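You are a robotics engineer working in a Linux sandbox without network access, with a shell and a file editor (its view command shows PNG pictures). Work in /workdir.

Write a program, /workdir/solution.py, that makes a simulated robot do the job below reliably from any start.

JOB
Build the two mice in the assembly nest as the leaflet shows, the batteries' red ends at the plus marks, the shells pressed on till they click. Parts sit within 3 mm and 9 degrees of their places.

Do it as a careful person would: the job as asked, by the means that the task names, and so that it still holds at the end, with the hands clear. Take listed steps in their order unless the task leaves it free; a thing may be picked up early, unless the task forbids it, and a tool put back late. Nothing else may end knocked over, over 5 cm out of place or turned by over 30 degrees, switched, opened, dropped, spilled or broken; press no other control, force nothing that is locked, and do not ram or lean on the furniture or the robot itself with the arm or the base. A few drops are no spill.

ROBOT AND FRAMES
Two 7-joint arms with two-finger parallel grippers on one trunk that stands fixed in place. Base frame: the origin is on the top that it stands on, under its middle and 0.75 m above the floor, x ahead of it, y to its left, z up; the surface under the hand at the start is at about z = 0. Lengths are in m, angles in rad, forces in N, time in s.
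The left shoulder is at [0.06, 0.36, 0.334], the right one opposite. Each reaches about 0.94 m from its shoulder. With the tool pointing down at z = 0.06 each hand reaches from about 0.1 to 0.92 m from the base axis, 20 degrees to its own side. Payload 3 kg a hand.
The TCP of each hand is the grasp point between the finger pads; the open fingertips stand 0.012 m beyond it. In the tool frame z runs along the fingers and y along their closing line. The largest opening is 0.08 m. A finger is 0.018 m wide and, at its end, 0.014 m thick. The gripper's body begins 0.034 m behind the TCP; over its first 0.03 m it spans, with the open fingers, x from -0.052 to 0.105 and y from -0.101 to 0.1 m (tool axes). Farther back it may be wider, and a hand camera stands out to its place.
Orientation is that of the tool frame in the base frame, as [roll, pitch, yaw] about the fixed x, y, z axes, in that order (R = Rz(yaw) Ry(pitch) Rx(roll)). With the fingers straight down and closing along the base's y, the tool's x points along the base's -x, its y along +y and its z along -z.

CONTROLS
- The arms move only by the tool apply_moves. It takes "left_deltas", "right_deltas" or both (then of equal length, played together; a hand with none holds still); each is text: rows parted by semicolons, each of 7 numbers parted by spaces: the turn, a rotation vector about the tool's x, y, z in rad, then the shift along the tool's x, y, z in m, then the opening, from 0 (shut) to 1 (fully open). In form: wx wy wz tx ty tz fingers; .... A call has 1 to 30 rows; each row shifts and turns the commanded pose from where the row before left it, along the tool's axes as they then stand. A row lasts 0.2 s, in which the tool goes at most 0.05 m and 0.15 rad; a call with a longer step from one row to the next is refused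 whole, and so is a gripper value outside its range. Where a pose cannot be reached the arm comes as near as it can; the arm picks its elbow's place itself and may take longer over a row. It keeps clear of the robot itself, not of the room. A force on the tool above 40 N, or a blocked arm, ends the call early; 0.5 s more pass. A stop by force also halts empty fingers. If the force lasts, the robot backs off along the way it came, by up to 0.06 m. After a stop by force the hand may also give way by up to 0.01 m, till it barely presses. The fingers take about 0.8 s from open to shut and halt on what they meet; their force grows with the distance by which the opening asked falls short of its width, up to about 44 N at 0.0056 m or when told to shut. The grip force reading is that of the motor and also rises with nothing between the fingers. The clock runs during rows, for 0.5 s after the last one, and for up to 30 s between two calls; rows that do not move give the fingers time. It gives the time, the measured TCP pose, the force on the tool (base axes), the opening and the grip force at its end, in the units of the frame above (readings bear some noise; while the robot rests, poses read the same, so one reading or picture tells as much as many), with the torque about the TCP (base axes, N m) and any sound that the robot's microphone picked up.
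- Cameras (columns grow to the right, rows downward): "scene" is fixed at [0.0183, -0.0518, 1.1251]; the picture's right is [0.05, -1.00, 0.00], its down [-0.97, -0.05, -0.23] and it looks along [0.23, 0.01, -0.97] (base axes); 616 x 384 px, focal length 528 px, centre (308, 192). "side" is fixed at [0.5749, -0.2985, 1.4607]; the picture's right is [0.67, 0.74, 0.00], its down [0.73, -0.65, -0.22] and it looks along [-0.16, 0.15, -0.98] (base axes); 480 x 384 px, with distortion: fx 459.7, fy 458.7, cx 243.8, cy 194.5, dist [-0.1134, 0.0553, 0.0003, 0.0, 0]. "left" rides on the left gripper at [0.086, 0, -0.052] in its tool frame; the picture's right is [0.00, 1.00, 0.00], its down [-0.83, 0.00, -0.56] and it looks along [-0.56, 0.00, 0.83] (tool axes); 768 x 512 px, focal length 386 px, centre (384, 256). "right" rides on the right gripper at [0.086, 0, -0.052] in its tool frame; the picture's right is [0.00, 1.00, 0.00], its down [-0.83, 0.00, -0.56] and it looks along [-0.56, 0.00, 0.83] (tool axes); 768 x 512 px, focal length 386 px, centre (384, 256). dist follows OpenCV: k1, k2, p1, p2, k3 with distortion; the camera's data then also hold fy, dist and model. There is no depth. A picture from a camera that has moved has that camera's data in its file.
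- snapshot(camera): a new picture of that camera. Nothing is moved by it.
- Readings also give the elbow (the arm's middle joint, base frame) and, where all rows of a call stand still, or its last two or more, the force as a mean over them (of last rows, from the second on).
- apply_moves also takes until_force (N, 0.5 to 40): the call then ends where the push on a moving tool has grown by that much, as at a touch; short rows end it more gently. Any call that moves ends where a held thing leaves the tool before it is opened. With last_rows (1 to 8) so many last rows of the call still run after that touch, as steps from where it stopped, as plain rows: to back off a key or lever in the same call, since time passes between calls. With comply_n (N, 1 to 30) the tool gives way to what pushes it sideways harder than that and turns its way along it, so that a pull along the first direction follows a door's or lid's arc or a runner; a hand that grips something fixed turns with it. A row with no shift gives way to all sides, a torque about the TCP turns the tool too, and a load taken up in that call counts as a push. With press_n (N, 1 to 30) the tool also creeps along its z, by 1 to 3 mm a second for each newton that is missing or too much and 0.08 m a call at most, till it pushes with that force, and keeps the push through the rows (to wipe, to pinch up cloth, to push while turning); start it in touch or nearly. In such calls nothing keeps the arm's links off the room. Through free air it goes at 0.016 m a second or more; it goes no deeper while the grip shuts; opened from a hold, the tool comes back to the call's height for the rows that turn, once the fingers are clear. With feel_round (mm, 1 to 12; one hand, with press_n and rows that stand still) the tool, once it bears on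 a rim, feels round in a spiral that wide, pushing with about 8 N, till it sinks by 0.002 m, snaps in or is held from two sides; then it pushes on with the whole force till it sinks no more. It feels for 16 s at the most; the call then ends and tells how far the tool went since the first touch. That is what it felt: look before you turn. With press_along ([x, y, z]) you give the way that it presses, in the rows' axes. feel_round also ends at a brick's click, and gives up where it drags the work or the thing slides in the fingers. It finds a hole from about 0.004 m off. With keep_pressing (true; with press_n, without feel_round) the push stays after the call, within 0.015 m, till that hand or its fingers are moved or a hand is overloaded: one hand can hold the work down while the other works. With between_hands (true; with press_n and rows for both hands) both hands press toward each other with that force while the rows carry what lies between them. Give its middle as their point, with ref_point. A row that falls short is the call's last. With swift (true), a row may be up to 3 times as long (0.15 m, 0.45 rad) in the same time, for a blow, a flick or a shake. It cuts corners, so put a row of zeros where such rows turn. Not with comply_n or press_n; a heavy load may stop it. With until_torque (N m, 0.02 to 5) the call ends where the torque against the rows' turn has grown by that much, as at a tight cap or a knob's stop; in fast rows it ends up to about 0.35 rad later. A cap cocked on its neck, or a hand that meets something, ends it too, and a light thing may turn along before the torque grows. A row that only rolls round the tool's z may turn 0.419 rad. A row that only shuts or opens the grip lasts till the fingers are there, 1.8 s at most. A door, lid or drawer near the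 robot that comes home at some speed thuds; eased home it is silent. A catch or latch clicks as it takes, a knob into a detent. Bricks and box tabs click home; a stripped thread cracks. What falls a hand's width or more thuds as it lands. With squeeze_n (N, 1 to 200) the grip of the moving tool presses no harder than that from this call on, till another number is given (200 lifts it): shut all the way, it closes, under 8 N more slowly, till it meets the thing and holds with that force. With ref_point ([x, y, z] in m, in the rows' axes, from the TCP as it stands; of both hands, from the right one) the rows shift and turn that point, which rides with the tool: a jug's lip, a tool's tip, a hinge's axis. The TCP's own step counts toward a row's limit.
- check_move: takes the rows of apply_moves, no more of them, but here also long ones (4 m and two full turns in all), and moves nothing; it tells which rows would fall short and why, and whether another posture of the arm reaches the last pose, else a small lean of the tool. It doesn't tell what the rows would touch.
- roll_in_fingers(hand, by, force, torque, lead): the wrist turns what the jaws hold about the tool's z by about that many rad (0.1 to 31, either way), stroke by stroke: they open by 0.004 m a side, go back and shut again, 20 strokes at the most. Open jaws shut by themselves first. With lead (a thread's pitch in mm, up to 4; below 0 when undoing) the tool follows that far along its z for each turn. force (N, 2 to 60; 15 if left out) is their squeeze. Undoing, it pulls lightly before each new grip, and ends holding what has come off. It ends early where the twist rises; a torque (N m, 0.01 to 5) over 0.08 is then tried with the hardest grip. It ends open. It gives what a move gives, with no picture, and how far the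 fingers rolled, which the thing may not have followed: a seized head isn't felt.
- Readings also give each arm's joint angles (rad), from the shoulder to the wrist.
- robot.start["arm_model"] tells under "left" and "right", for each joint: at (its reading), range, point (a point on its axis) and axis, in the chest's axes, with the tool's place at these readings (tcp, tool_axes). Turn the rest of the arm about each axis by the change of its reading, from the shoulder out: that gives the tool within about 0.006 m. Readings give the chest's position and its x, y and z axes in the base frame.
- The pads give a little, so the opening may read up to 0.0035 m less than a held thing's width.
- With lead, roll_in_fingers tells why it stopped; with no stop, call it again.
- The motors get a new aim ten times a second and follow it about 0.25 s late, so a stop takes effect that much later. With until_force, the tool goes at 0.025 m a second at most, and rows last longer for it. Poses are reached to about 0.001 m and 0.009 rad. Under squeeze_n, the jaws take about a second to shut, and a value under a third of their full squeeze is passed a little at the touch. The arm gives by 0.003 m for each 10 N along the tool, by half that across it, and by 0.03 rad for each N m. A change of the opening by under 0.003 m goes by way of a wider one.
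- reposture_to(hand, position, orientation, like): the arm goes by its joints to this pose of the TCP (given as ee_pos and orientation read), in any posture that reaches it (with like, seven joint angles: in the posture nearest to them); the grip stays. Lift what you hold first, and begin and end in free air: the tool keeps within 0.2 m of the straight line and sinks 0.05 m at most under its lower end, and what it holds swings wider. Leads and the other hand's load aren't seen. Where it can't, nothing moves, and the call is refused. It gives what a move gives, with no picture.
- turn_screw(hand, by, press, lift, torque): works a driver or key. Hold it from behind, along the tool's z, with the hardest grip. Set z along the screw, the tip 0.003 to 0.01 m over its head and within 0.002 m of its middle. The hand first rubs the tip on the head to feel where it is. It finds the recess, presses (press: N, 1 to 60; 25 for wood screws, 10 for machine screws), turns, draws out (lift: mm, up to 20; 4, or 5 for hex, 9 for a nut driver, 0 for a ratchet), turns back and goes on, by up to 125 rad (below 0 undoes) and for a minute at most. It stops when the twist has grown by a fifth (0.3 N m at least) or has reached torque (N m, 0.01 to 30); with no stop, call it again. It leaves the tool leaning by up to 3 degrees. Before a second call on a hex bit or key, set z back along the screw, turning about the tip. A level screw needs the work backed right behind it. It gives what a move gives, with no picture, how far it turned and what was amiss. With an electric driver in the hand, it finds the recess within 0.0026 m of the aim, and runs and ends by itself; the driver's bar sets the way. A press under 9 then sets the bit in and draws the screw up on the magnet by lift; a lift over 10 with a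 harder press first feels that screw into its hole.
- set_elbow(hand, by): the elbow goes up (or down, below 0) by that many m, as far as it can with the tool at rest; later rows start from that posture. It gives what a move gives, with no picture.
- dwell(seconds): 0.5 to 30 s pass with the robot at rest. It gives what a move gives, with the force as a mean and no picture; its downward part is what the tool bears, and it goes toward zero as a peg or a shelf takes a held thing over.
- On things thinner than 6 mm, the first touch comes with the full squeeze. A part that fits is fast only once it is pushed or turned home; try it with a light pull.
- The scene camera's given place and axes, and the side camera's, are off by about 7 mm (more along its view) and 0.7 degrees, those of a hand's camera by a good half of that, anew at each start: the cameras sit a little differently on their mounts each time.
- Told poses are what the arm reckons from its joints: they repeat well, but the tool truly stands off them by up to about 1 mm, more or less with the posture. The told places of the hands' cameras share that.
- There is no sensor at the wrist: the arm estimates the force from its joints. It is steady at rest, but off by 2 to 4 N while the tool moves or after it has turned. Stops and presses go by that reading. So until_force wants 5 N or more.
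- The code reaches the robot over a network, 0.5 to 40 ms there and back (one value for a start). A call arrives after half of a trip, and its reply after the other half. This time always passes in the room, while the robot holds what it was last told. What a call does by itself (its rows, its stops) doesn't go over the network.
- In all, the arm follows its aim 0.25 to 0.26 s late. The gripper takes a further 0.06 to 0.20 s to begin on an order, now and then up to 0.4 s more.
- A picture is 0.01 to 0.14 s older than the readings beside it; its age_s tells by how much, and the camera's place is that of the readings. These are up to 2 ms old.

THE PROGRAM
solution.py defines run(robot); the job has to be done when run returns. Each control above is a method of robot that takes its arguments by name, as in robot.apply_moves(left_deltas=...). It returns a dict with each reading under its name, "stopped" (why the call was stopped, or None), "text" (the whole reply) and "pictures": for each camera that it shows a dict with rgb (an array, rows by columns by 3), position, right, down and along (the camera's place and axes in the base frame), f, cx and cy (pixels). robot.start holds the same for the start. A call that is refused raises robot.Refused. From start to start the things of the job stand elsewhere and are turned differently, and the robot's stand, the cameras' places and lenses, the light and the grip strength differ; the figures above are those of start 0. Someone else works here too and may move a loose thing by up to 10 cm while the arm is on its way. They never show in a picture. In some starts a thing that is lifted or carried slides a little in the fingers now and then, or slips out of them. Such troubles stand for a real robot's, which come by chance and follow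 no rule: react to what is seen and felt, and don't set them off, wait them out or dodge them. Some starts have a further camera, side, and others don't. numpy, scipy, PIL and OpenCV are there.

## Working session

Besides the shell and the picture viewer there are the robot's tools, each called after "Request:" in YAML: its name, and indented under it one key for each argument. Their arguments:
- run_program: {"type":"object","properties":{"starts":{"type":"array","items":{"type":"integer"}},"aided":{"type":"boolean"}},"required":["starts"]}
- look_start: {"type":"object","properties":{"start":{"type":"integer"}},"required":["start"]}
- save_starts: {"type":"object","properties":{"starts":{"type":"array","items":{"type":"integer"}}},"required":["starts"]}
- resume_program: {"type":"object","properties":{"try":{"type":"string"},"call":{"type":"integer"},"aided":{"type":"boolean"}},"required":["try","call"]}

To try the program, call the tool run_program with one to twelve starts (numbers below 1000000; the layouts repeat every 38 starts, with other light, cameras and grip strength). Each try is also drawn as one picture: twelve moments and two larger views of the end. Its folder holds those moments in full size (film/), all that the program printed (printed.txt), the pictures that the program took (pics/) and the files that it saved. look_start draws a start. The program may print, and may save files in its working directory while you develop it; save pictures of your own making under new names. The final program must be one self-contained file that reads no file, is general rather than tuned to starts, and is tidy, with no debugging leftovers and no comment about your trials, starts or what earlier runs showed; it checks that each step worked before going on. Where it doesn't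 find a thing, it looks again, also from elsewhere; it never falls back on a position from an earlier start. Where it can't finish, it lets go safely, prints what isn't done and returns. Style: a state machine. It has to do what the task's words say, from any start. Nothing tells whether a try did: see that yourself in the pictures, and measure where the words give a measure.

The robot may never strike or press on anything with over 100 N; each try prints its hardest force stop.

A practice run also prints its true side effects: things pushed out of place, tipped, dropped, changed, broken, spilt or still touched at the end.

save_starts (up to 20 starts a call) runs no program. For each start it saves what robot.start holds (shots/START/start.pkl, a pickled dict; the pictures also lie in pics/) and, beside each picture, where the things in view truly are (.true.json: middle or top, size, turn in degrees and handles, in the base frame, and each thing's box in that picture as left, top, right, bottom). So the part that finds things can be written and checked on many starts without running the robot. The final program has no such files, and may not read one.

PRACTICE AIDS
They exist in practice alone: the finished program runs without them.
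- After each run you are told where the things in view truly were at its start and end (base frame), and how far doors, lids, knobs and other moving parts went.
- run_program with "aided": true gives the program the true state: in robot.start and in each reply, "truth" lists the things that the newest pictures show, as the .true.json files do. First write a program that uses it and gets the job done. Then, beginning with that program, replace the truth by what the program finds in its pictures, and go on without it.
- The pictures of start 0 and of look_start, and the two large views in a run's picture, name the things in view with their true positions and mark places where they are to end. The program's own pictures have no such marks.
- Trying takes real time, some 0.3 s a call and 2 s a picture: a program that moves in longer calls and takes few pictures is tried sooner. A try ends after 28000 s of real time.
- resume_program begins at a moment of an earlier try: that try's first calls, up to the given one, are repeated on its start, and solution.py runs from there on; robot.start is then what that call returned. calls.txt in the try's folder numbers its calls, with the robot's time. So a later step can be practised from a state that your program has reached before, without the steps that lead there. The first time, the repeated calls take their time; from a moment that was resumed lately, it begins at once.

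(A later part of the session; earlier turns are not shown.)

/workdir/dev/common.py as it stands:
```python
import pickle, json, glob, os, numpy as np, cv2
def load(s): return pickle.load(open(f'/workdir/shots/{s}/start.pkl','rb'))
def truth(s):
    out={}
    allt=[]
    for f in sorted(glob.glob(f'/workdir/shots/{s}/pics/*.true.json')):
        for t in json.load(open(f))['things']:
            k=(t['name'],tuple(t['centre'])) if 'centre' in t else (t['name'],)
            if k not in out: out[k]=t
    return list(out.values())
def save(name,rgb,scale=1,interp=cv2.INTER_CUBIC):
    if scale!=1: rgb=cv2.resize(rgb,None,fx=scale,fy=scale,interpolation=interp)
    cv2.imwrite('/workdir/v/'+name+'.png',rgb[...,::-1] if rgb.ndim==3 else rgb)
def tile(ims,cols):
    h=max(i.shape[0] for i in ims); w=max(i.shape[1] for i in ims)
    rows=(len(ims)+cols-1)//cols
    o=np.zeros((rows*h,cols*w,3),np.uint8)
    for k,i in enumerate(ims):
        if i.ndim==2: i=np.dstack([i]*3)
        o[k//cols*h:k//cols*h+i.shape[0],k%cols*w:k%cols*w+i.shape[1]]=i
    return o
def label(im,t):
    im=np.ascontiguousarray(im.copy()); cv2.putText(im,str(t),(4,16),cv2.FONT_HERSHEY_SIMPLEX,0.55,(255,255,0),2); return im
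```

```bash
cd /workdir/runs/003_start0; ls . pics film; cut -c1-260 printed.txt | head -90; head -5 calls.txt | cut -c1-300
```

```text
.:
calls.txt
film
film.png
pics
printed.txt
solution.py

film:
00_0s.png
01_0s.png
02_5s.png
03_5s.png
04_11s.png
05_11s.png
06_16s.png
07_16s.png
08_23s.png
09_23s.png
10_26s.png
11_26s.png

pics:
000_left.json
000_left.png
000_right.json
000_right.png
000_scene.json
000_scene.png
000_side.json
000_side.png
004_right.json
004_right.png
007_right.json
007_right.png
009_right.json
009_right.png
011_right.json
011_right.png
013_right.json
013_right.png
016_right.json
016_right.png
020_right.json
020_right.png
024_right.json
024_right.png
027_left.json
027_left.png
030_left.json
030_left.png
034_left.json
034_left.png
/workdir/runs/003_start0 ['Refused', 'start']
go left [0.45, 0.25, 0.35] err [-0.4  0.2 -0.7] [ 0.0006 -0.005  -0.0004] None [] 0.79 [0.169, -0.456, 0.098, 2.489, 0.047, 1.101, 0.236]
time_s: 1.4
left_ee_pos: [0.4496, 0.2502, 0.3493]
left_orientation: [3.141, 0.005, -3.142]
left_force: [-0.2, 0.5, -1.7]
left_wrist_torque: [0.02, -0.1, -0.12]
left_width: 0.08
left_grip_force: 0.1
left_joint angles: [0.169, -0.456, 0.098, 2.489, 0.047, 1.101, 0.236]
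left_elbow: [-0.0061, 0.363, 0.6541]
right_ee_pos: [0.5236, -0.3172, 0.3317]
right_orientation: [-3.141, 0.0, -3.141]
right_force: [-0.4, 0.0, 0.4]
right_wrist_torque: [-0.05, -0.03, 0.07]
right_width: 0.08
right_grip_force: 0.1
right_joint angles: [0.014, -0.243, 0.075, 2.339, 0.021, 1.044, 0.075]
right_elbow: [0.0641, -0.3538, 0.661]
left joints allow a turn about the tool's z of: [4.887, -2.618]
chest position: [0.0001, 0.0, 0.3339]
chest axes: [[1.0, 0.0001, 0.0], [-0.0001, 1.0, 0.0], [0.0, 0.0, 1.0]]
go right [0.45, -0.32, 0.35] err [ 0.2  0.2 -0.1] [ 0.0006 -0.004   0.0006] None [] 0.56 [0.024, -0.497, 0.072, 2.522, 0.038, 1.114, 0.072]
go right [0.47, -0.06, 0.28] err [-0.2  0.2  0.2] [-0.0033  0.0033 -0.0031] None [] 0.95 [-0.028, -0.22, 0.695, 2.522, -0.293, 0.466, 0.923]
snap 1.13
taken
go right [0.5, -0.16, 0.24] err [ 0.2 -0.1 -1.1] [0.0014 0.0033 0.0023] None [] 0.71 [-0.11, -0.187, 0.541, 2.663, -0.332, 0.257, 0.745]
snap 1.13
go right [0.5, 0.04, 0.24] err [0.4 1.  1. ] [ 0.0014 -0.0017 -0.0039] None [] 0.92 [0.009, 0.216, 0.778, 2.192, -0.831, 0.623, 1.405]
snap 0.97
go right [0.4, -0.06, 0.16] err [ 0.5 -1.7 -0.1] [ 0.0036 -0.002   0.0006] None [] 1.0 [-0.213, 0.038, 0.925, 2.559, -0.056, 0.557, 0.759]
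snap 1.07
go right [0.32, -0.06, 0.14] err [-0.1  0.2  0.4] [-0.0014  0.0014  0.0024] None [] 1.04 [-0.293, 0.215, 1.009, 2.468, 0.201, 0.967, 0.593]
snap 1.16
go right [0.33, -0.063, 0.06] err [0.2 0.  0.3] [-0.0036 -0.      0.0016] None [] 0.9 [0.19, 0.272, 0.527, 2.674, -0.541, 0.271, 1.223]
snap 1.33
go right [0.33, -0.063, 0.1] err [-0.2 -0.8 -1.1] [-0.0016 -0.      0.0036] None [] 0.58 [0.038, 0.12, 0.742, 2.717, -0.248, 0.346, 1.007]
go right [0.3, -0.278, 0.1] err [ 0.8  5.8 -0.9] [ 0.0016 -0.002  -0.0016] None [] 1.84 [-0.653, -1.22, 1.613, 3.035, 1.578, 1.216, -0.538]
go right [0.21, -0.278, 0.06] err [90.7  6.7 38.8] [ 0.0016 -0.     -0.0016] None [] 0.56 [-0.654, -1.216, 1.614, 3.032, 1.576, 1.215, -0.536]
snap 1.08
go right [0.35, -0.25, 0.15] err [-0.4 -0.3  0.2] [ 0.0016  0.002  -0.0016] None [] 0.8 [-0.766, -1.15, 1.414, 2.887, 1.309, 1.206, -0.494]
go right [0.35, -0.25, 0.06] err [-0.1 -0.3 -0.5] [ 0.0016  0.002  -0.0016] None [] 1.09 [-1.004, -0.949, 1.808, 2.831, 1.576, 0.915, -0.618]
snap 0.92
go right [0.35, -0.3, 0.3] err [-0.5  0.7 -0.1] [-0.0016 -0.002  -0.0016] None [] 1.09 [-0.754, -1.204, 0.853, 2.793, 0.787, 1.442, -0.489]
go left [0.35, 0.16, 0.08] err [-0.9 -0.7  0.1] [0.0003 0.0034 0.0014] None [] 1.05 [0.29, 0.209, 0.213, 2.553, 0.269, 0.869, 0.284]
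snap 1.07
go left [0.36, 0.16, 0.04] err [ 1.   0.  -0.1] [ 0.0036 -0.005   0.0036] None [] 0.91 [0.565, 0.239, 0.005, 2.808, -0.077, 0.091, 0.649]
snap 1.36
go left [0.36, 0.16, 0.08] err [-0.1  1.4 -0.6] [-0.0056  0.002  -0.0066] None [] 0.45 [0.504, 0.077, 0.077, 2.843, 0.0, 0.22, 0.574]
go left [0.48, 0.323, 0.08] err [-0.3 -1.3  0.9] [ 0.0016 -0.002   0.0056] None [] 1.14 [0.183, 0.187, -0.082, 2.653, 0.045, 0.302, 0.063]
go left [0.48, 0.323, 0.04] err [0.2 0.5 0.3] [-0.0006  0.002  -0.0016] None [] 0.46 [0.157, 0.321, -0.052, 2.623, 0.082, 0.199, 0.024]
snap 1.06
{'stopped': None, 'text': 'every row is in reach', 'every row is in reach': '', 'truth': [{'name': 'white mouse base', 'centre': [0.372, 0.159, 0.008], 'size': [0.057, 0.106, 0.016], 'yaw': -90.0, 'tilt': 0, 'foot_top_z': [0.0, 0.017]}, {'name': 'circuit board
1 1.4 s apply_moves
2 2.4 s apply_moves
3 4.1 s apply_moves
4 4.1 s snapshot
5 5.3 s apply_moves
```

```bash
cd /workdir/dev; python3 -c "
from common import *
R=lambda n:cv2.imread('/workdir/runs/003_start0/pics/'+n+'.png')[::-1,::-1,::-1]
save('a',R('009_right'),2); save('b',R('007_right'),2)
save('c',tile([R(n) for n in ['011_right','013_right','016_right','024_right']],2),1.2)
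save('d',tile([R(n) for n in ['027_left','030_left','034_left','020_right']],2),1.2)
"
```

```text
(no output)
```

View /workdir/v/a.png

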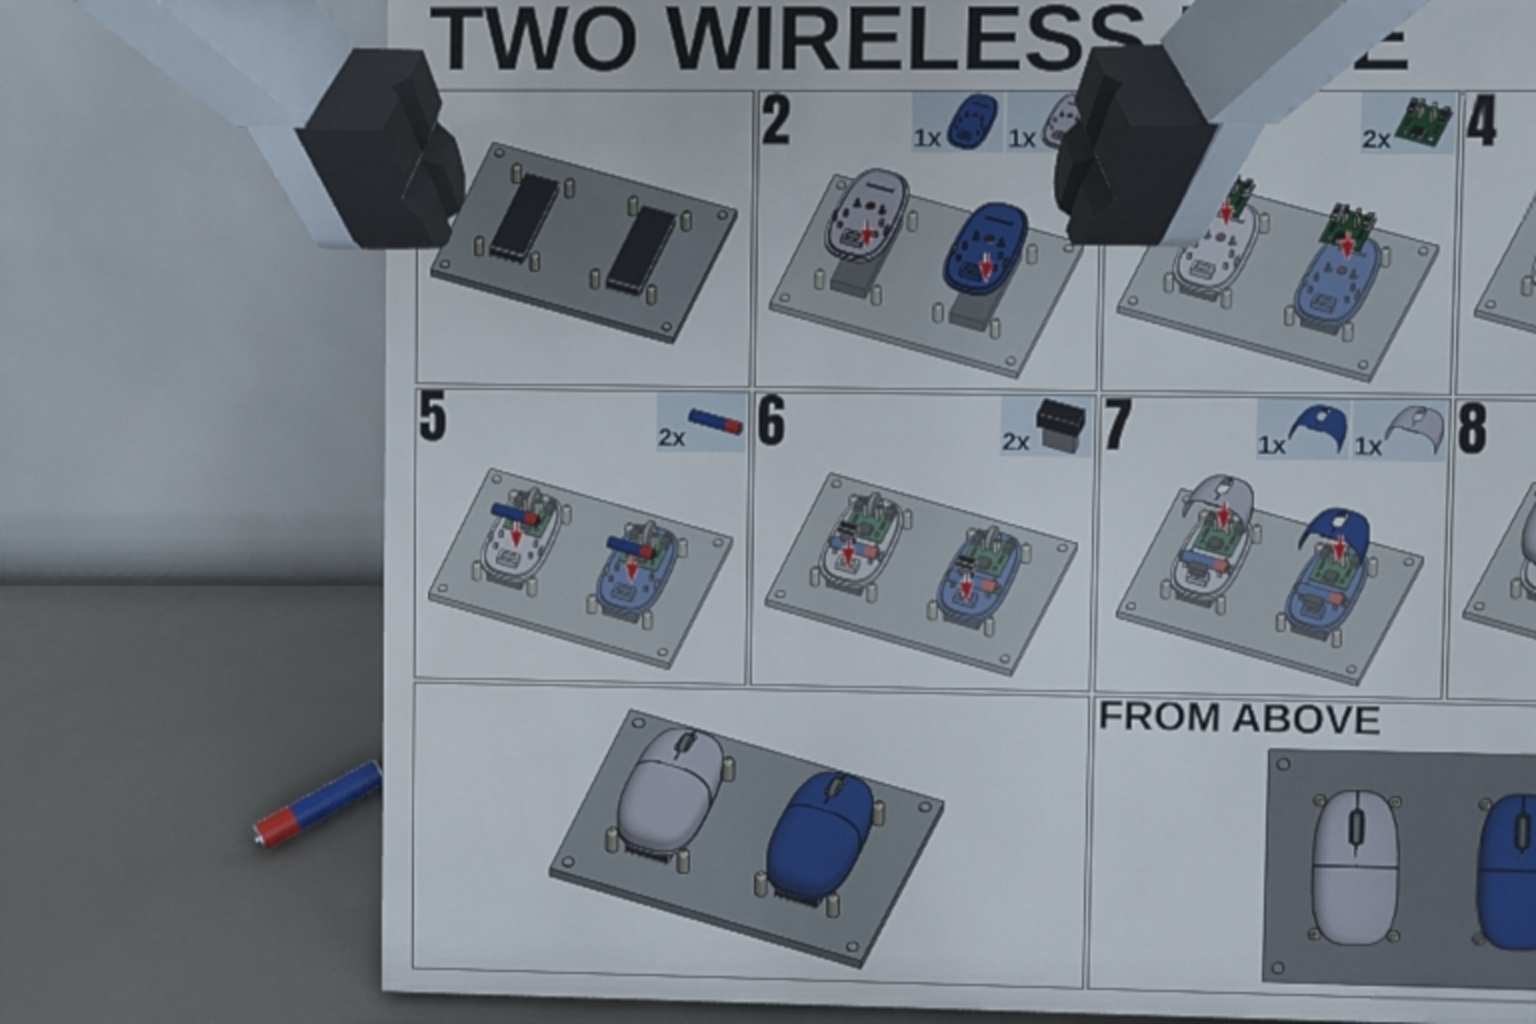

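View /workdir/v/b.png

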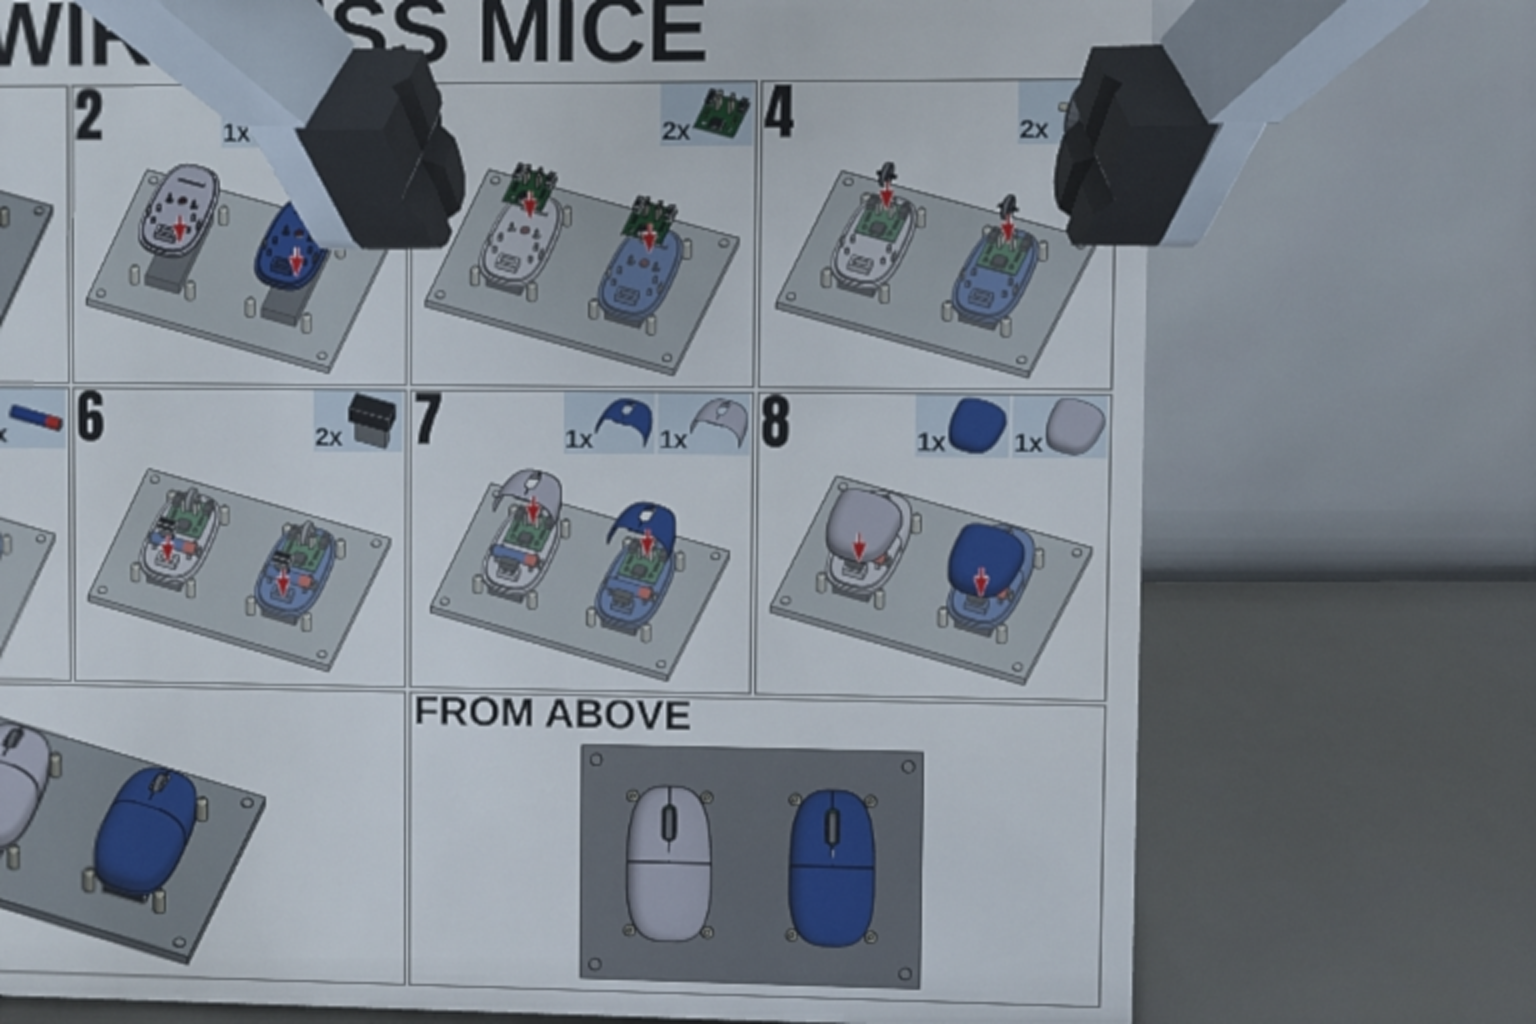

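View /workdir/v/c.png

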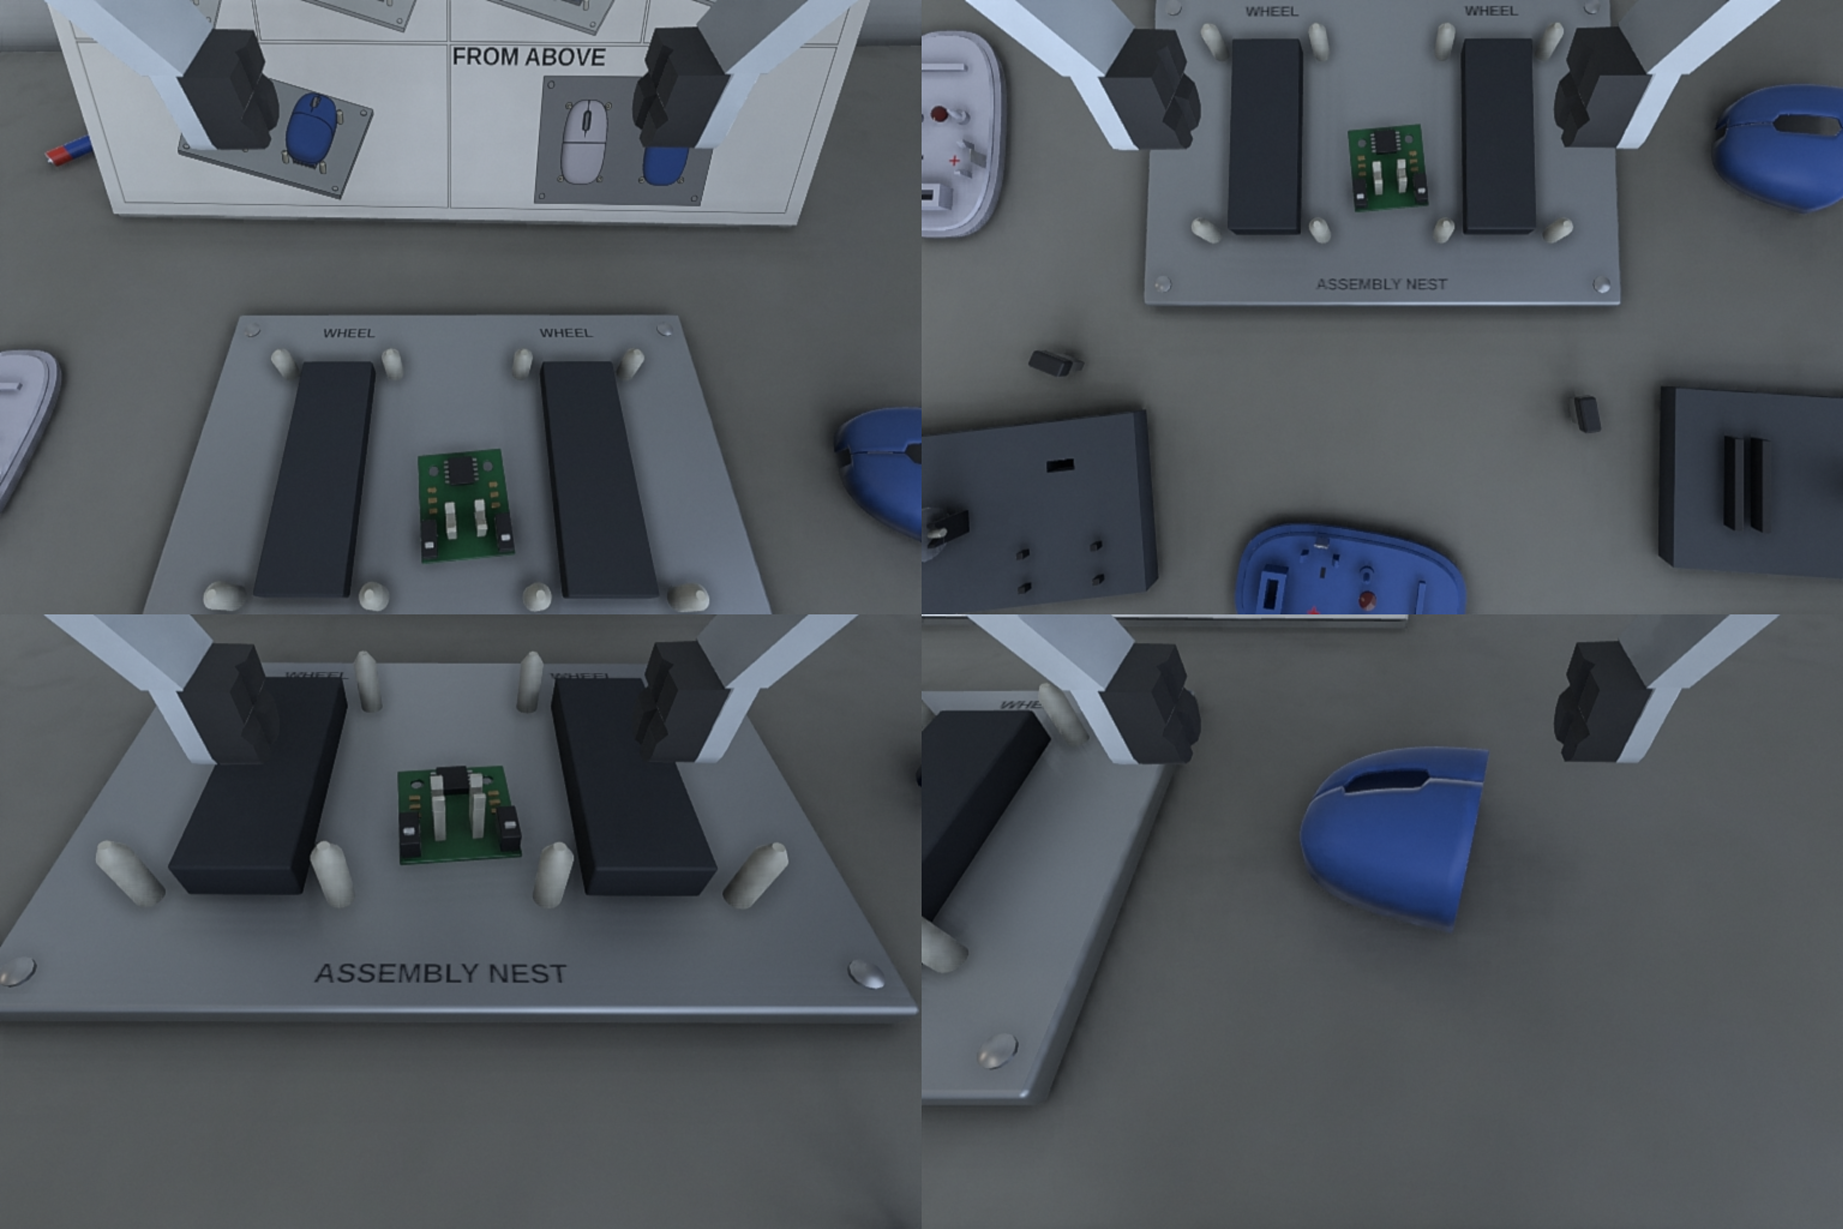

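View /workdir/v/d.png

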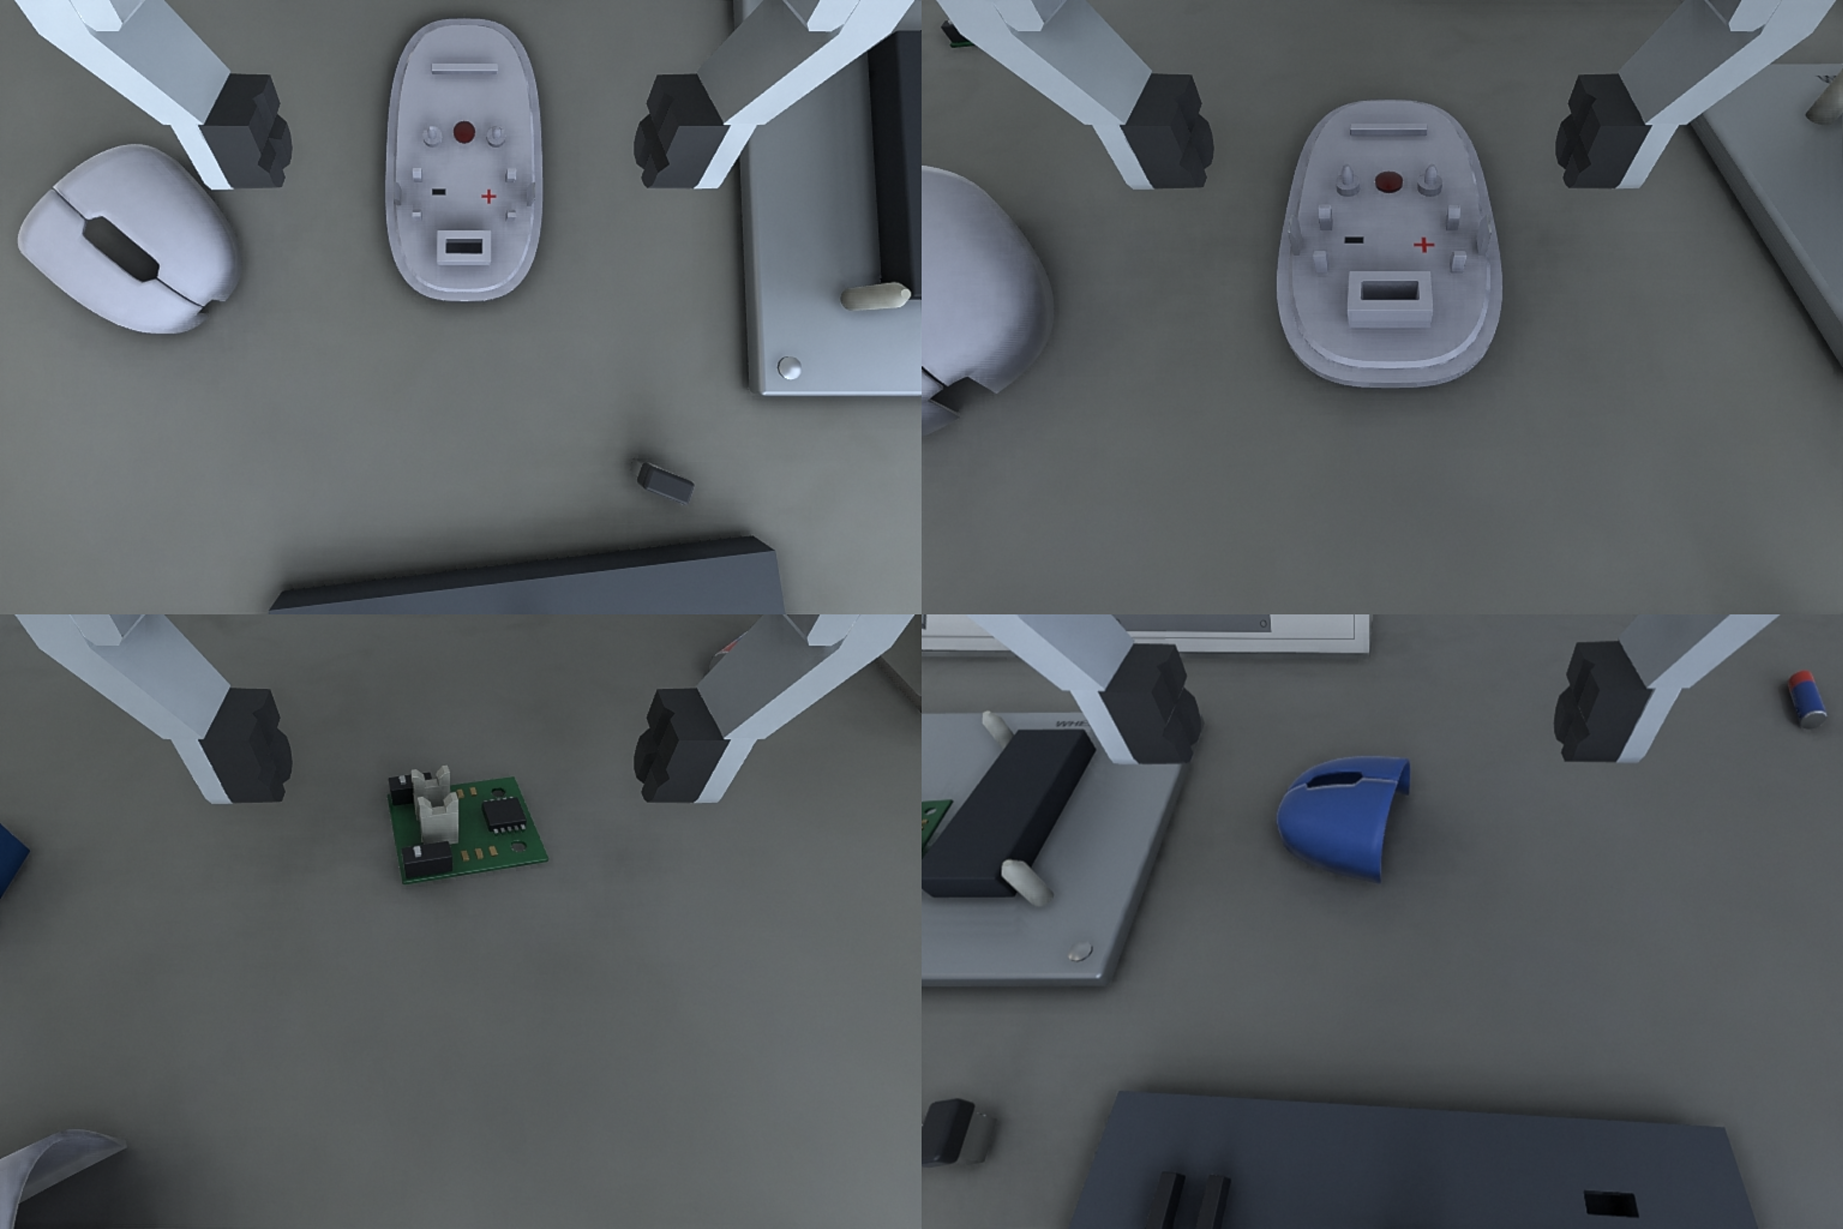

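```bash
cd /workdir
cat > dev/kin0.py <<'E'
import numpy as np
from scipy.spatial.transform import Rotation as Rot
def skew(a): return np.array([[0,-a[2],a[1]],[a[2],0,-a[0]],[-a[1],a[0],0]])
class Chain:
    def __init__(s,m,chest):
        s.q0=np.array(m['at']); s.lim=np.array(m['range']); s.pt=np.array(m['point'])+chest
        s.ax=np.array(m['axis']); s.ax/=np.linalg.norm(s.ax,axis=1)[:,None]
        s.T0=np.eye(4); s.T0[:3,:3]=Rot.from_matrix(np.array(m['tool_axes']).T).as_matrix(); s.T0[:3,3]=np.array(m['tcp'])+chest
        s.K=np.array([skew(a) for a in s.ax]); s.K2=s.K@s.K
    def frames(s,q):
        d=np.atleast_2d(q)-s.q0
        E=np.zeros(d.shape+(4,4)); E[...,3,3]=1
        E[...,:3,:3]=np.eye(3)+np.sin(d)[...,None,None]*s.K+(1-np.cos(d))[...,None,None]*s.K2
        E[...,:3,3]=s.pt-(E[...,:3,:3]@s.pt[...,None])[...,0]
        for i in range(1,7): E[:,i]=E[:,i-1]@E[:,i]
        return E
    def fk(s,q): return s.frames(q)[:,6]@s.T0
    def ik(s,T,seed,free=(0,1,3,4,5,6),it=40):
        q=np.atleast_2d(seed).copy(); free=list(free)
        for k in range(it):
            E=s.frames(q); C=E[:,6]@s.T0
            e=np.c_[T[...,:3,3]-C[:,:3,3],0.3*Rot.from_matrix(T[...,:3,:3]@C[:,:3,:3].transpose(0,2,1)).as_rotvec()]
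            if np.abs(e).max()<1e-5: break
            a=(E[...,:3,:3]@s.ax[...,None])[...,0]; p=(E[...,:3,:3]@s.pt[...,None])[...,0]+E[...,:3,3]
            J=np.concatenate([np.cross(a,C[:,None,:3,3]-p),0.3*a],2)[:,free]
            dq=np.linalg.solve(J@J.transpose(0,2,1)+2e-4*np.eye(len(free)),J@e[...,None])[...,0]
            q[:,free]+=dq*np.minimum(1,0.6/(np.abs(dq).max(1,keepdims=True)+1e-9))
        q[:,6]=(q[:,6]-s.lim[6].mean()+np.pi)%(2*np.pi)-np.pi+s.lim[6].mean()
        ok=(np.abs(e).max(1)<5e-4)&(q>s.lim[:,0]+.03).all(1)&(q<s.lim[:,1]-.03).all(1)
        return q,ok
E
cat > dev/ex.py <<'E'
"""exploration helpers"""
import numpy as np, pickle, time
from kin0 import *
DOWN=np.diag([-1.,1,-1])
def ori(yaw,pitch=0,roll=0): return Rot.from_euler('ZYX',[yaw,pitch,roll],degrees=True).as_matrix()@DOWN
def P(p,R): T=np.eye(4); T[:3,:3]=R; T[:3,3]=p; return T
def txt(rows): return '; '.join(' '.join('%.6f'%x for x in r) for r in rows)
CAM=np.array([.086,0,-.052]); AL=np.array([-.5607,0,.828])
def view(pt,d,yaw,pitch):
    R=ori(yaw,pitch); return P(np.array(pt)-d*R@AL-R@CAM,R)
class Ex:
    def __init__(s,robot,model=None):
        s.rb=robot; s.r=robot.start; m=model or robot.start['arm_model']
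        s.ch={h:Chain(m[h],np.array([0,0,.334])) for h in ('left','right')}
        s.g={h:s.r[h+'_width']/.08 for h in s.ch}; s.log=[]
    def T(s,h): return P(s.r[h+'_ee_pos'],Rot.from_euler('xyz',s.r[h+'_orientation']).as_matrix())
    def q(s,h): return np.array(s.r[h+'_joint angles'])
    def ik(s,h,T):
        az=np.arctan2(T[1,3]-s.ch[h].pt[0,1],T[0,3]-.06)*s.ch[h].ax[0,2]
        q,ok=s.ch[h].ik(T,np.array([[az,0,0,2.3,0,.8,w] for w in (-2.5,-1,0,1.5)]))
        return q[ok][0] if ok.any() else None
    def rep(s,h,T,quiet=False):
        q=s.ik(h,T)
        if q is None: print('no ik',h,T[:3,3].round(3)); return False
        t=time.time(); t0=s.r['time_s']; dq=np.abs(q-s.q(h)).max()
        try: s.r=s.rb.reposture_to(hand=h,position=T[:3,3].tolist(),orientation=Rot.from_matrix(T[:3,:3]).as_euler('xyz').tolist(),like=q.tolist())
        except s.rb.Refused as e: print('refused',h,T[:3,3].round(3),q.round(2),e); return False
        if not quiet or s.r['stopped']: print('rep',h,'dq %.2f'%dq,'err',((s.T(h)-T)[:3,3]*1e3).round(1),'qerr',(s.q(h)-q).round(2),s.r['stopped'],'sim %.1f real %.1f'%(s.r['time_s']-t0,time.time()-t))
        return True
    def lin(s,h,T,g=None,v=.04,w=.14,hold=0,**kw):
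        if g is not None: s.g[h]=g
        C=s.T(h); R=C[:3,:3]; rv=Rot.from_matrix(R.T@T[:3,:3]).as_rotvec(); d=T[:3,3]-C[:3,3]
        n=int(max(1,np.ceil(np.linalg.norm(d)/v),np.ceil(np.linalg.norm(rv)/w))); rows=[]
        for i in range(n): rows.append([*rv/n,*R.T@d/n,s.g[h]]); R=R@Rot.from_rotvec(rv/n).as_matrix()
        rows+=[[0]*6+[s.g[h]]]*hold
        for k in range(0,len(rows),30):
            s.r=s.rb.apply_moves(**{h+'_deltas':txt(rows[k:k+30])},**kw)
            if s.r['stopped']: print('  stopped:',s.r['stopped']); break
        return (s.T(h)-T)[:3,3]*1e3
    def grip(s,h,g,**kw):
        s.g[h]=g; s.r=s.rb.apply_moves(**{h+'_deltas':txt([[0]*6+[g]]*2)},**kw); return s.r[h+'_width']
    def snap(s,h,tag):
        r=s.rb.snapshot(camera=h); p=dict(r['pictures'][h]); p.update(hand=h,tag=tag,T=s.T(h),q=s.q(h),width=s.r[h+'_width'],truth=r.get('truth'),allT={k:s.T(k) for k in s.ch},allw={k:s.r[k+'_width'] for k in s.ch})
        s.log.append(p); return p
    def dump(s): pickle.dump(s.log,open('log.pkl','wb'))
E
cat > solution.py <<'E'
import sys; sys.path.insert(0,'/workdir/dev')
from ex import *
def run(robot):
    x=Ex(robot)
    def up(h,z=.16):
        T=x.T(h)
        if T[2,3]<z: T[2,3]=z; x.lin(h,T)
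    def orbit(h,tag,pt,views):
        for d,yaw,pitch in views:
            T=view(pt,d,yaw,pitch); U=T.copy(); U[2,3]=max(.12,T[2,3])
            if x.ik(h,T) is None: print('skip',tag,d,yaw,pitch); continue
            up(h,.12)
            if x.rep(h,U):
                e=x.lin(h,T,hold=2); x.snap(h,tag)
    x.rep('left',P([.40,.36,.40],ori(0))); x.rep('right',P([.40,-.36,.40],ori(0)))
    h='right'
    x.rep(h,P([.35,-.40,.15],ori(0)))
    # row semantics and settling
    for k in range(3):
        r=robot.dwell(seconds=.5); print('dwell',r['right_ee_pos'],r['right_orientation'])
    x.r=r
    for k in range(3):
        T=P([.36,-.40,.12],ori(0)); print('lin',x.lin(h,T).round(1),x.r['right_orientation'],x.q(h))
    for k in range(3):
        x.grip(h,1); print('zero rows',x.r['right_ee_pos'],x.r['right_orientation'])
    for k in range(4):
        x.r=robot.apply_moves(right_deltas='0 0 0 0.0003 0 0 1'); print('0.3mm',x.r['right_ee_pos'],x.r['right_orientation'])
    for k in range(4):
        x.r=robot.apply_moves(right_deltas='0 0 0 0 0.0003 0 1;0 0 0 0 0 0 1;0 0 0 0 0 0 1'); print('0.3mm y',x.r['right_ee_pos'],x.r['right_orientation'])
    for g in (1,.7,.45,.2,0):
        print('w',x.grip(h,g),x.r['right_grip_force']); x.snap(h,'fingers')
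    x.grip(h,1)
    orbit(h,'nest',[.36,-.06,.02],[(.2,0,30),(.2,60,30),(.2,-40,30),(.2,110,30),(.16,0,10),(.17,70,0),(.17,-60,0),(.3,30,30),(.16,30,-10)])
    orbit(h,'rx',[.235,-.154,.01],[(.14,45,25),(.14,90,0),(.14,0,0),(.14,130,0),(.15,60,-15)])
    orbit(h,'bbase',[.151,-.046,.005],[(.14,70,30),(.14,90,0),(.14,20,10),(.14,130,10)])
    orbit(h,'bshell',[.365,-.253,.015],[(.15,0,30),(.14,0,0),(.14,70,0),(.14,-60,0),(.15,100,-15),(.16,0,-20)])
    orbit(h,'bat',[.457,-.506,.005],[(.13,0,30),(.13,-18,0),(.13,72,0),(.13,30,0)])
    up(h,.2); x.rep(h,P([.40,-.40,.40],ori(0)))
    h='left'
    x.rep(h,P([.40,.22,.15],ori(0)))
    for g in (1,.7,.45,.2,0):
        print('w',x.grip(h,g)); x.snap(h,'fingers')
    x.grip(h,1)
    orbit(h,'wbase',[.372,.159,.005],[(.14,0,30),(.14,-90,30),(.14,60,30),(.13,0,0),(.13,-90,0),(.13,-45,0),(.13,-135,0),(.13,45,0),(.15,-90,-20),(.15,-10,-20)])
    orbit(h,'pcb',[.494,.323,.005],[(.13,0,30),(.13,-78,30),(.125,12,0),(.125,-78,0),(.125,102,0),(.125,-33,0),(.125,57,0),(.14,12,-20),(.14,-78,-15)])
    orbit(h,'wshell',[.334,.269,.015],[(.15,0,30),(.14,-44,0),(.14,46,0),(.14,-134,0),(.15,-44,-20),(.14,0,0),(.14,-90,0)])
    orbit(h,'wcover',[.372,.398,.015],[(.15,0,30),(.14,30,0),(.14,-60,0),(.14,120,0),(.15,30,-20),(.14,-15,0),(.14,75,0),(.15,-60,-20)])
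    up(h,.2); x.rep(h,P([.30,.2,.2],ori(-45)))
    orbit(h,'wheel',[.185,.135,.026],[(.14,-60,30),(.13,-83,0),(.13,7,0),(.13,-40,0),(.13,-120,0),(.14,-83,-15),(.25,-83,30)])
    up(h,.2)
    orbit(h,'nest',[.36,-.06,.02],[(.2,0,30),(.2,-60,30),(.2,30,30),(.2,-110,30),(.16,0,10),(.17,-70,0)])
    up(h,.2); x.dump(); print('\n'*3+'.'*2000)
E
```

```text
(no output)
```

Request:
run_program:
  starts: [0]

```text
start 0: the program ran to its end; ended at 317 s after 266 calls; force stops 0; side effects: none; picture: runs/004_start0/film.png
truly, at the start (base frame, m): white mouse base middle [0.372, 0.159, 0.008], turned -90.0 degrees; circuit board middle [0.494, 0.323, 0.009], turned 12.0 degrees; scroll wheel middle [0.185, 0.135, 0.026], turned -83.0 degrees; red-tipped battery middle [0.59, 0.208, 0.005], turned 135.0 degrees; small receiver middle [0.257, 0.092, 0.009], turned 69.0 degrees; blue mouse base middle [0.151, -0.046, 0.008], turned 172.0 degrees; circuit board middle [0.352, -0.063, 0.017], turned 95.0 degrees; scroll wheel middle [0.202, -0.278, 0.026], turned -93.0 degrees; red-tipped battery middle [0.457, -0.506, 0.005], turned -18.0 degrees; small receiver middle [0.235, -0.154, 0.009], turned -171.0 degrees; white button shell middle [0.334, 0.269, 0.015], turned 136.0 degrees; white battery cover middle [0.372, 0.398, 0.015], turned -150.0 degrees; blue button shell middle [0.365, -0.253, 0.015], turned -14.0 degrees; blue battery cover middle [0.214, -0.473, 0.015], turned 1.0 degrees; leaflet middle [0.613, -0.057, 0.133], turned -92.0 degrees; guide bridge middle [0.465, 0.54, 0.006], turned -87.0 degrees
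truly, at the end (base frame, m): white mouse base middle [0.372, 0.159, 0.008], turned -90.0 degrees; circuit board middle [0.494, 0.323, 0.009], turned 12.0 degrees; scroll wheel middle [0.185, 0.135, 0.026], turned -83.0 degrees; red-tipped battery middle [0.59, 0.208, 0.005], turned 135.0 degrees; small receiver middle [0.257, 0.092, 0.009], turned 69.0 degrees; blue mouse base middle [0.151, -0.046, 0.008], turned 172.0 degrees; circuit board middle [0.352, -0.063, 0.017], turned 95.0 degrees; scroll wheel middle [0.202, -0.278, 0.026], turned -93.0 degrees; red-tipped battery middle [0.457, -0.506, 0.005], turned -18.0 degrees; small receiver middle [0.235, -0.154, 0.009], turned -171.0 degrees; white button shell middle [0.334, 0.269, 0.015], turned 136.0 degrees; blue button shell middle [0.365, -0.253, 0.015], turned -14.0 degrees; blue battery cover middle [0.214, -0.473, 0.015], turned 1.0 degrees; leaflet middle [0.613, -0.057, 0.133], turned -92.0 degrees; parts holder middle [0.185, 0.135, 0.014], turned -83.0 degrees; parts holder middle [0.201, -0.278, 0.014], turned -93.0 degrees
.02  0.    0.03 -0.   -0.02  0.    0.01] None sim 1.5 real 1.1
rep left dq 0.84 err [0.1 0.1 0.4] qerr [-0.01 -0.    0.01 -0.   -0.    0.    0.  ] None sim 1.8 real 1.3
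rep left dq 1.35 err [ 0.2 -0.7  0.6] qerr [-0.04  0.    0.04 -0.01 -0.02  0.01  0.01] None sim 2.5 real 2.0
rep left dq 1.27 err [-0.2 -0.2  0.7] qerr [ 0.02 -0.   -0.02 -0.    0.01  0.   -0.  ] None sim 2.5 real 1.6
rep left dq 1.00 err [-0.1  0.   0. ] qerr [-0.04 -0.    0.04 -0.   -0.02  0.    0.01] None sim 2.1 real 1.5



................................................................................................................................................................................................................................................................................................................................................................................................................................................................................................................................................................................................................................................................................................................................................................................................................................................................................................................................................................................................................................................................................................................................................................................................................................................................................................................................................................................................................................................................................................................................................................................................................................................................................................................................................................................................................................................................................................................................................................................................................................................................................
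```

```bash
cd /workdir/runs/004_start0; cut -c1-200 printed.txt | grep -v '^rep' | head -60; grep '^rep' printed.txt | head -12
```

```text
no ik right [ 0.35 -0.4   0.15]
dwell [0.4002, -0.3603, 0.3995] [-3.141, -0.002, -3.14]
dwell [0.4002, -0.3603, 0.3995] [-3.141, -0.002, -3.14]
dwell [0.4002, -0.3603, 0.3995] [-3.141, -0.002, -3.14]
lin [-0.1  0.6  1. ] [3.14, -0.002, -3.14] [-0.07  -0.239 -0.077  3.03  -0.049  0.353 -0.101]
lin [-0.1  0.4 -0.4] [-3.141, -0.002, -3.14] [-0.072 -0.232 -0.077  3.03  -0.051  0.346 -0.099]
lin [ 0.6 -0.6 -0.4] [3.14, 0.007, 3.133] [-0.073 -0.232 -0.079  3.032 -0.047  0.333 -0.096]
zero rows [0.3607, -0.4005, 0.1197] [3.14, 0.007, 3.135]
zero rows [0.3607, -0.4005, 0.1197] [3.14, 0.007, 3.135]
zero rows [0.3607, -0.4005, 0.1196] [3.14, 0.007, 3.135]
0.3mm [0.3607, -0.4005, 0.1196] [3.14, 0.007, 3.135]
0.3mm [0.3598, -0.4005, 0.1197] [-3.142, 0.007, 3.135]
0.3mm [0.3598, -0.4007, 0.1197] [-3.142, 0.007, 3.135]
0.3mm [0.3599, -0.4007, 0.1197] [-3.142, 0.007, 3.135]
0.3mm y [0.3598, -0.4008, 0.1196] [3.14, 0.007, 3.135]
0.3mm y [0.359, -0.4, 0.1197] [3.14, 0.007, 3.135]
0.3mm y [0.359, -0.4, 0.1197] [3.14, 0.007, 3.135]
0.3mm y [0.359, -0.3989, 0.1195] [3.14, 0.007, 3.135]
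w 0.08 0.1
w 0.056 0.0
w 0.036 0.2
w 0.016 0.1
w 0.0 34.0
skip rx 0.14 90 0
skip rx 0.14 0 0
skip rx 0.14 130 0
skip rx 0.15 60 -15
skip bshell 0.16 0 -20
w 0.08
w 0.056
w 0.036
w 0.016
w 0.0
skip wshell 0.14 -44 0
skip wshell 0.14 46 0
skip wshell 0.14 -134 0
no ik left [0.318 0.285 0.12 ]
skip wshell 0.14 0 0
skip wshell 0.14 -90 0
skip wcover 0.15 30 -20
no ik left [0.3 0.2 0.2]
skip wheel 0.13 -83 0
skip wheel 0.13 7 0
skip wheel 0.13 -40 0
skip wheel 0.13 -120 0
no ik left [0.184 0.144 0.12 ]



........................................................................................................................................................................................................
rep left dq 0.78 err [ 0.   0.3 -0.3] qerr [ 0.  0. -0. -0. -0.  0. -0.] None sim 2.1 real 1.7
rep right dq 0.46 err [ 0.1 -0.3 -0.5] qerr [-0.01  0.    0.01  0.    0.01 -0.   -0.01] None sim 1.6 real 1.4
rep right dq 0.78 err [ 0.6 -0.9 -0.2] qerr [-0.02 -0.    0.01  0.   -0.01 -0.    0.  ] None sim 2.8 real 2.5
rep right dq 0.54 err [-0.1  0.3  0.4] qerr [-0.03 -0.    0.03  0.   -0.01  0.    0.  ] None sim 1.5 real 1.1
rep right dq 0.83 err [-0.5 -0.4 -0.3] qerr [ 0.06 -0.   -0.06  0.    0.01 -0.   -0.01] None sim 1.9 real 1.4
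rep right dq 1.25 err [0.1 0.3 0. ] qerr [-0.06  0.    0.06 -0.   -0.01  0.01  0.01] None sim 2.5 real 1.8
rep right dq 1.12 err [ 0.2 -0.2 -0.1] qerr [ 0.03 -0.   -0.03  0.    0.01  0.   -0.01] None sim 2.3 real 1.7
rep right dq 1.02 err [-0.4 -0.   0.1] qerr [-0.05 -0.    0.05  0.   -0.    0.   -0.  ] None sim 2.1 real 1.9
rep right dq 2.30 err [-0.1  0.   0.1] qerr [ 0.02 -0.   -0.02  0.   -0.01 -0.    0.01] None sim 3.8 real 3.1
rep right dq 1.68 err [-0.3 -0.3  0. ] qerr [-0.07  0.    0.07  0.   -0.01  0.    0.01] None sim 2.9 real 2.3
rep right dq 1.23 err [-0.1  0.2  0.3] qerr [-0.06 -0.    0.06 -0.   -0.01  0.    0.01] None sim 2.4 real 1.8
rep right dq 0.73 err [-0.3  0.1  0.1] qerr [-0.14 -0.    0.14 -0.    0.01  0.   -0.01] None sim 1.7 real 1.3
```

```bash
cd /workdir/dev; cat >> common.py <<'E'
def log(run): return pickle.load(open(glob.glob(f'/workdir/runs/{run:03d}_*/log.pkl')[0],'rb'))
def proj(p,X):
    d=np.atleast_2d(X)-p['position']; z=d@p['along']
    return np.c_[p['cx']+p['f']*(d@p['right'])/z,p['cy']+p['f']*(d@p['down'])/z]
def crop(p,X,half,scale,gamma=.7):
    u,v=proj(p,X)[0]
    M=np.array([[-scale,0,(u+half)*scale],[0,-scale,(v+half)*scale]])
    im=cv2.warpAffine(p['rgb'],M,(int(2*half*scale),)*2,flags=cv2.INTER_CUBIC)
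    return (255*(im/255.)**gamma).astype(np.uint8)
E
python3 -c "
from common import *
L=log(4)
from collections import Counter
print(Counter((p['tag'],p['hand']) for p in L))
S=lambda t:[p for p in L if p['tag']==t]
save('a',tile([crop(p,[.494,.323,.005],100,2.3) for p in S('pcb')[:8]]+[crop(p,[.185,.135,.026],60,3.83) for p in S('wheel')[:4]],4))
"
```

```text
Counter({('wbase', 'left'): 10, ('nest', 'right'): 9, ('pcb', 'left'): 9, ('wcover', 'left'): 7, ('nest', 'left'): 6, ('fingers', 'right'): 5, ('bshell', 'right'): 5, ('fingers', 'left'): 5, ('bbase', 'right'): 4, ('bat', 'right'): 4, ('wheel', 'left'): 2, ('rx', 'right'): 1, ('wshell', 'left'): 1})
```

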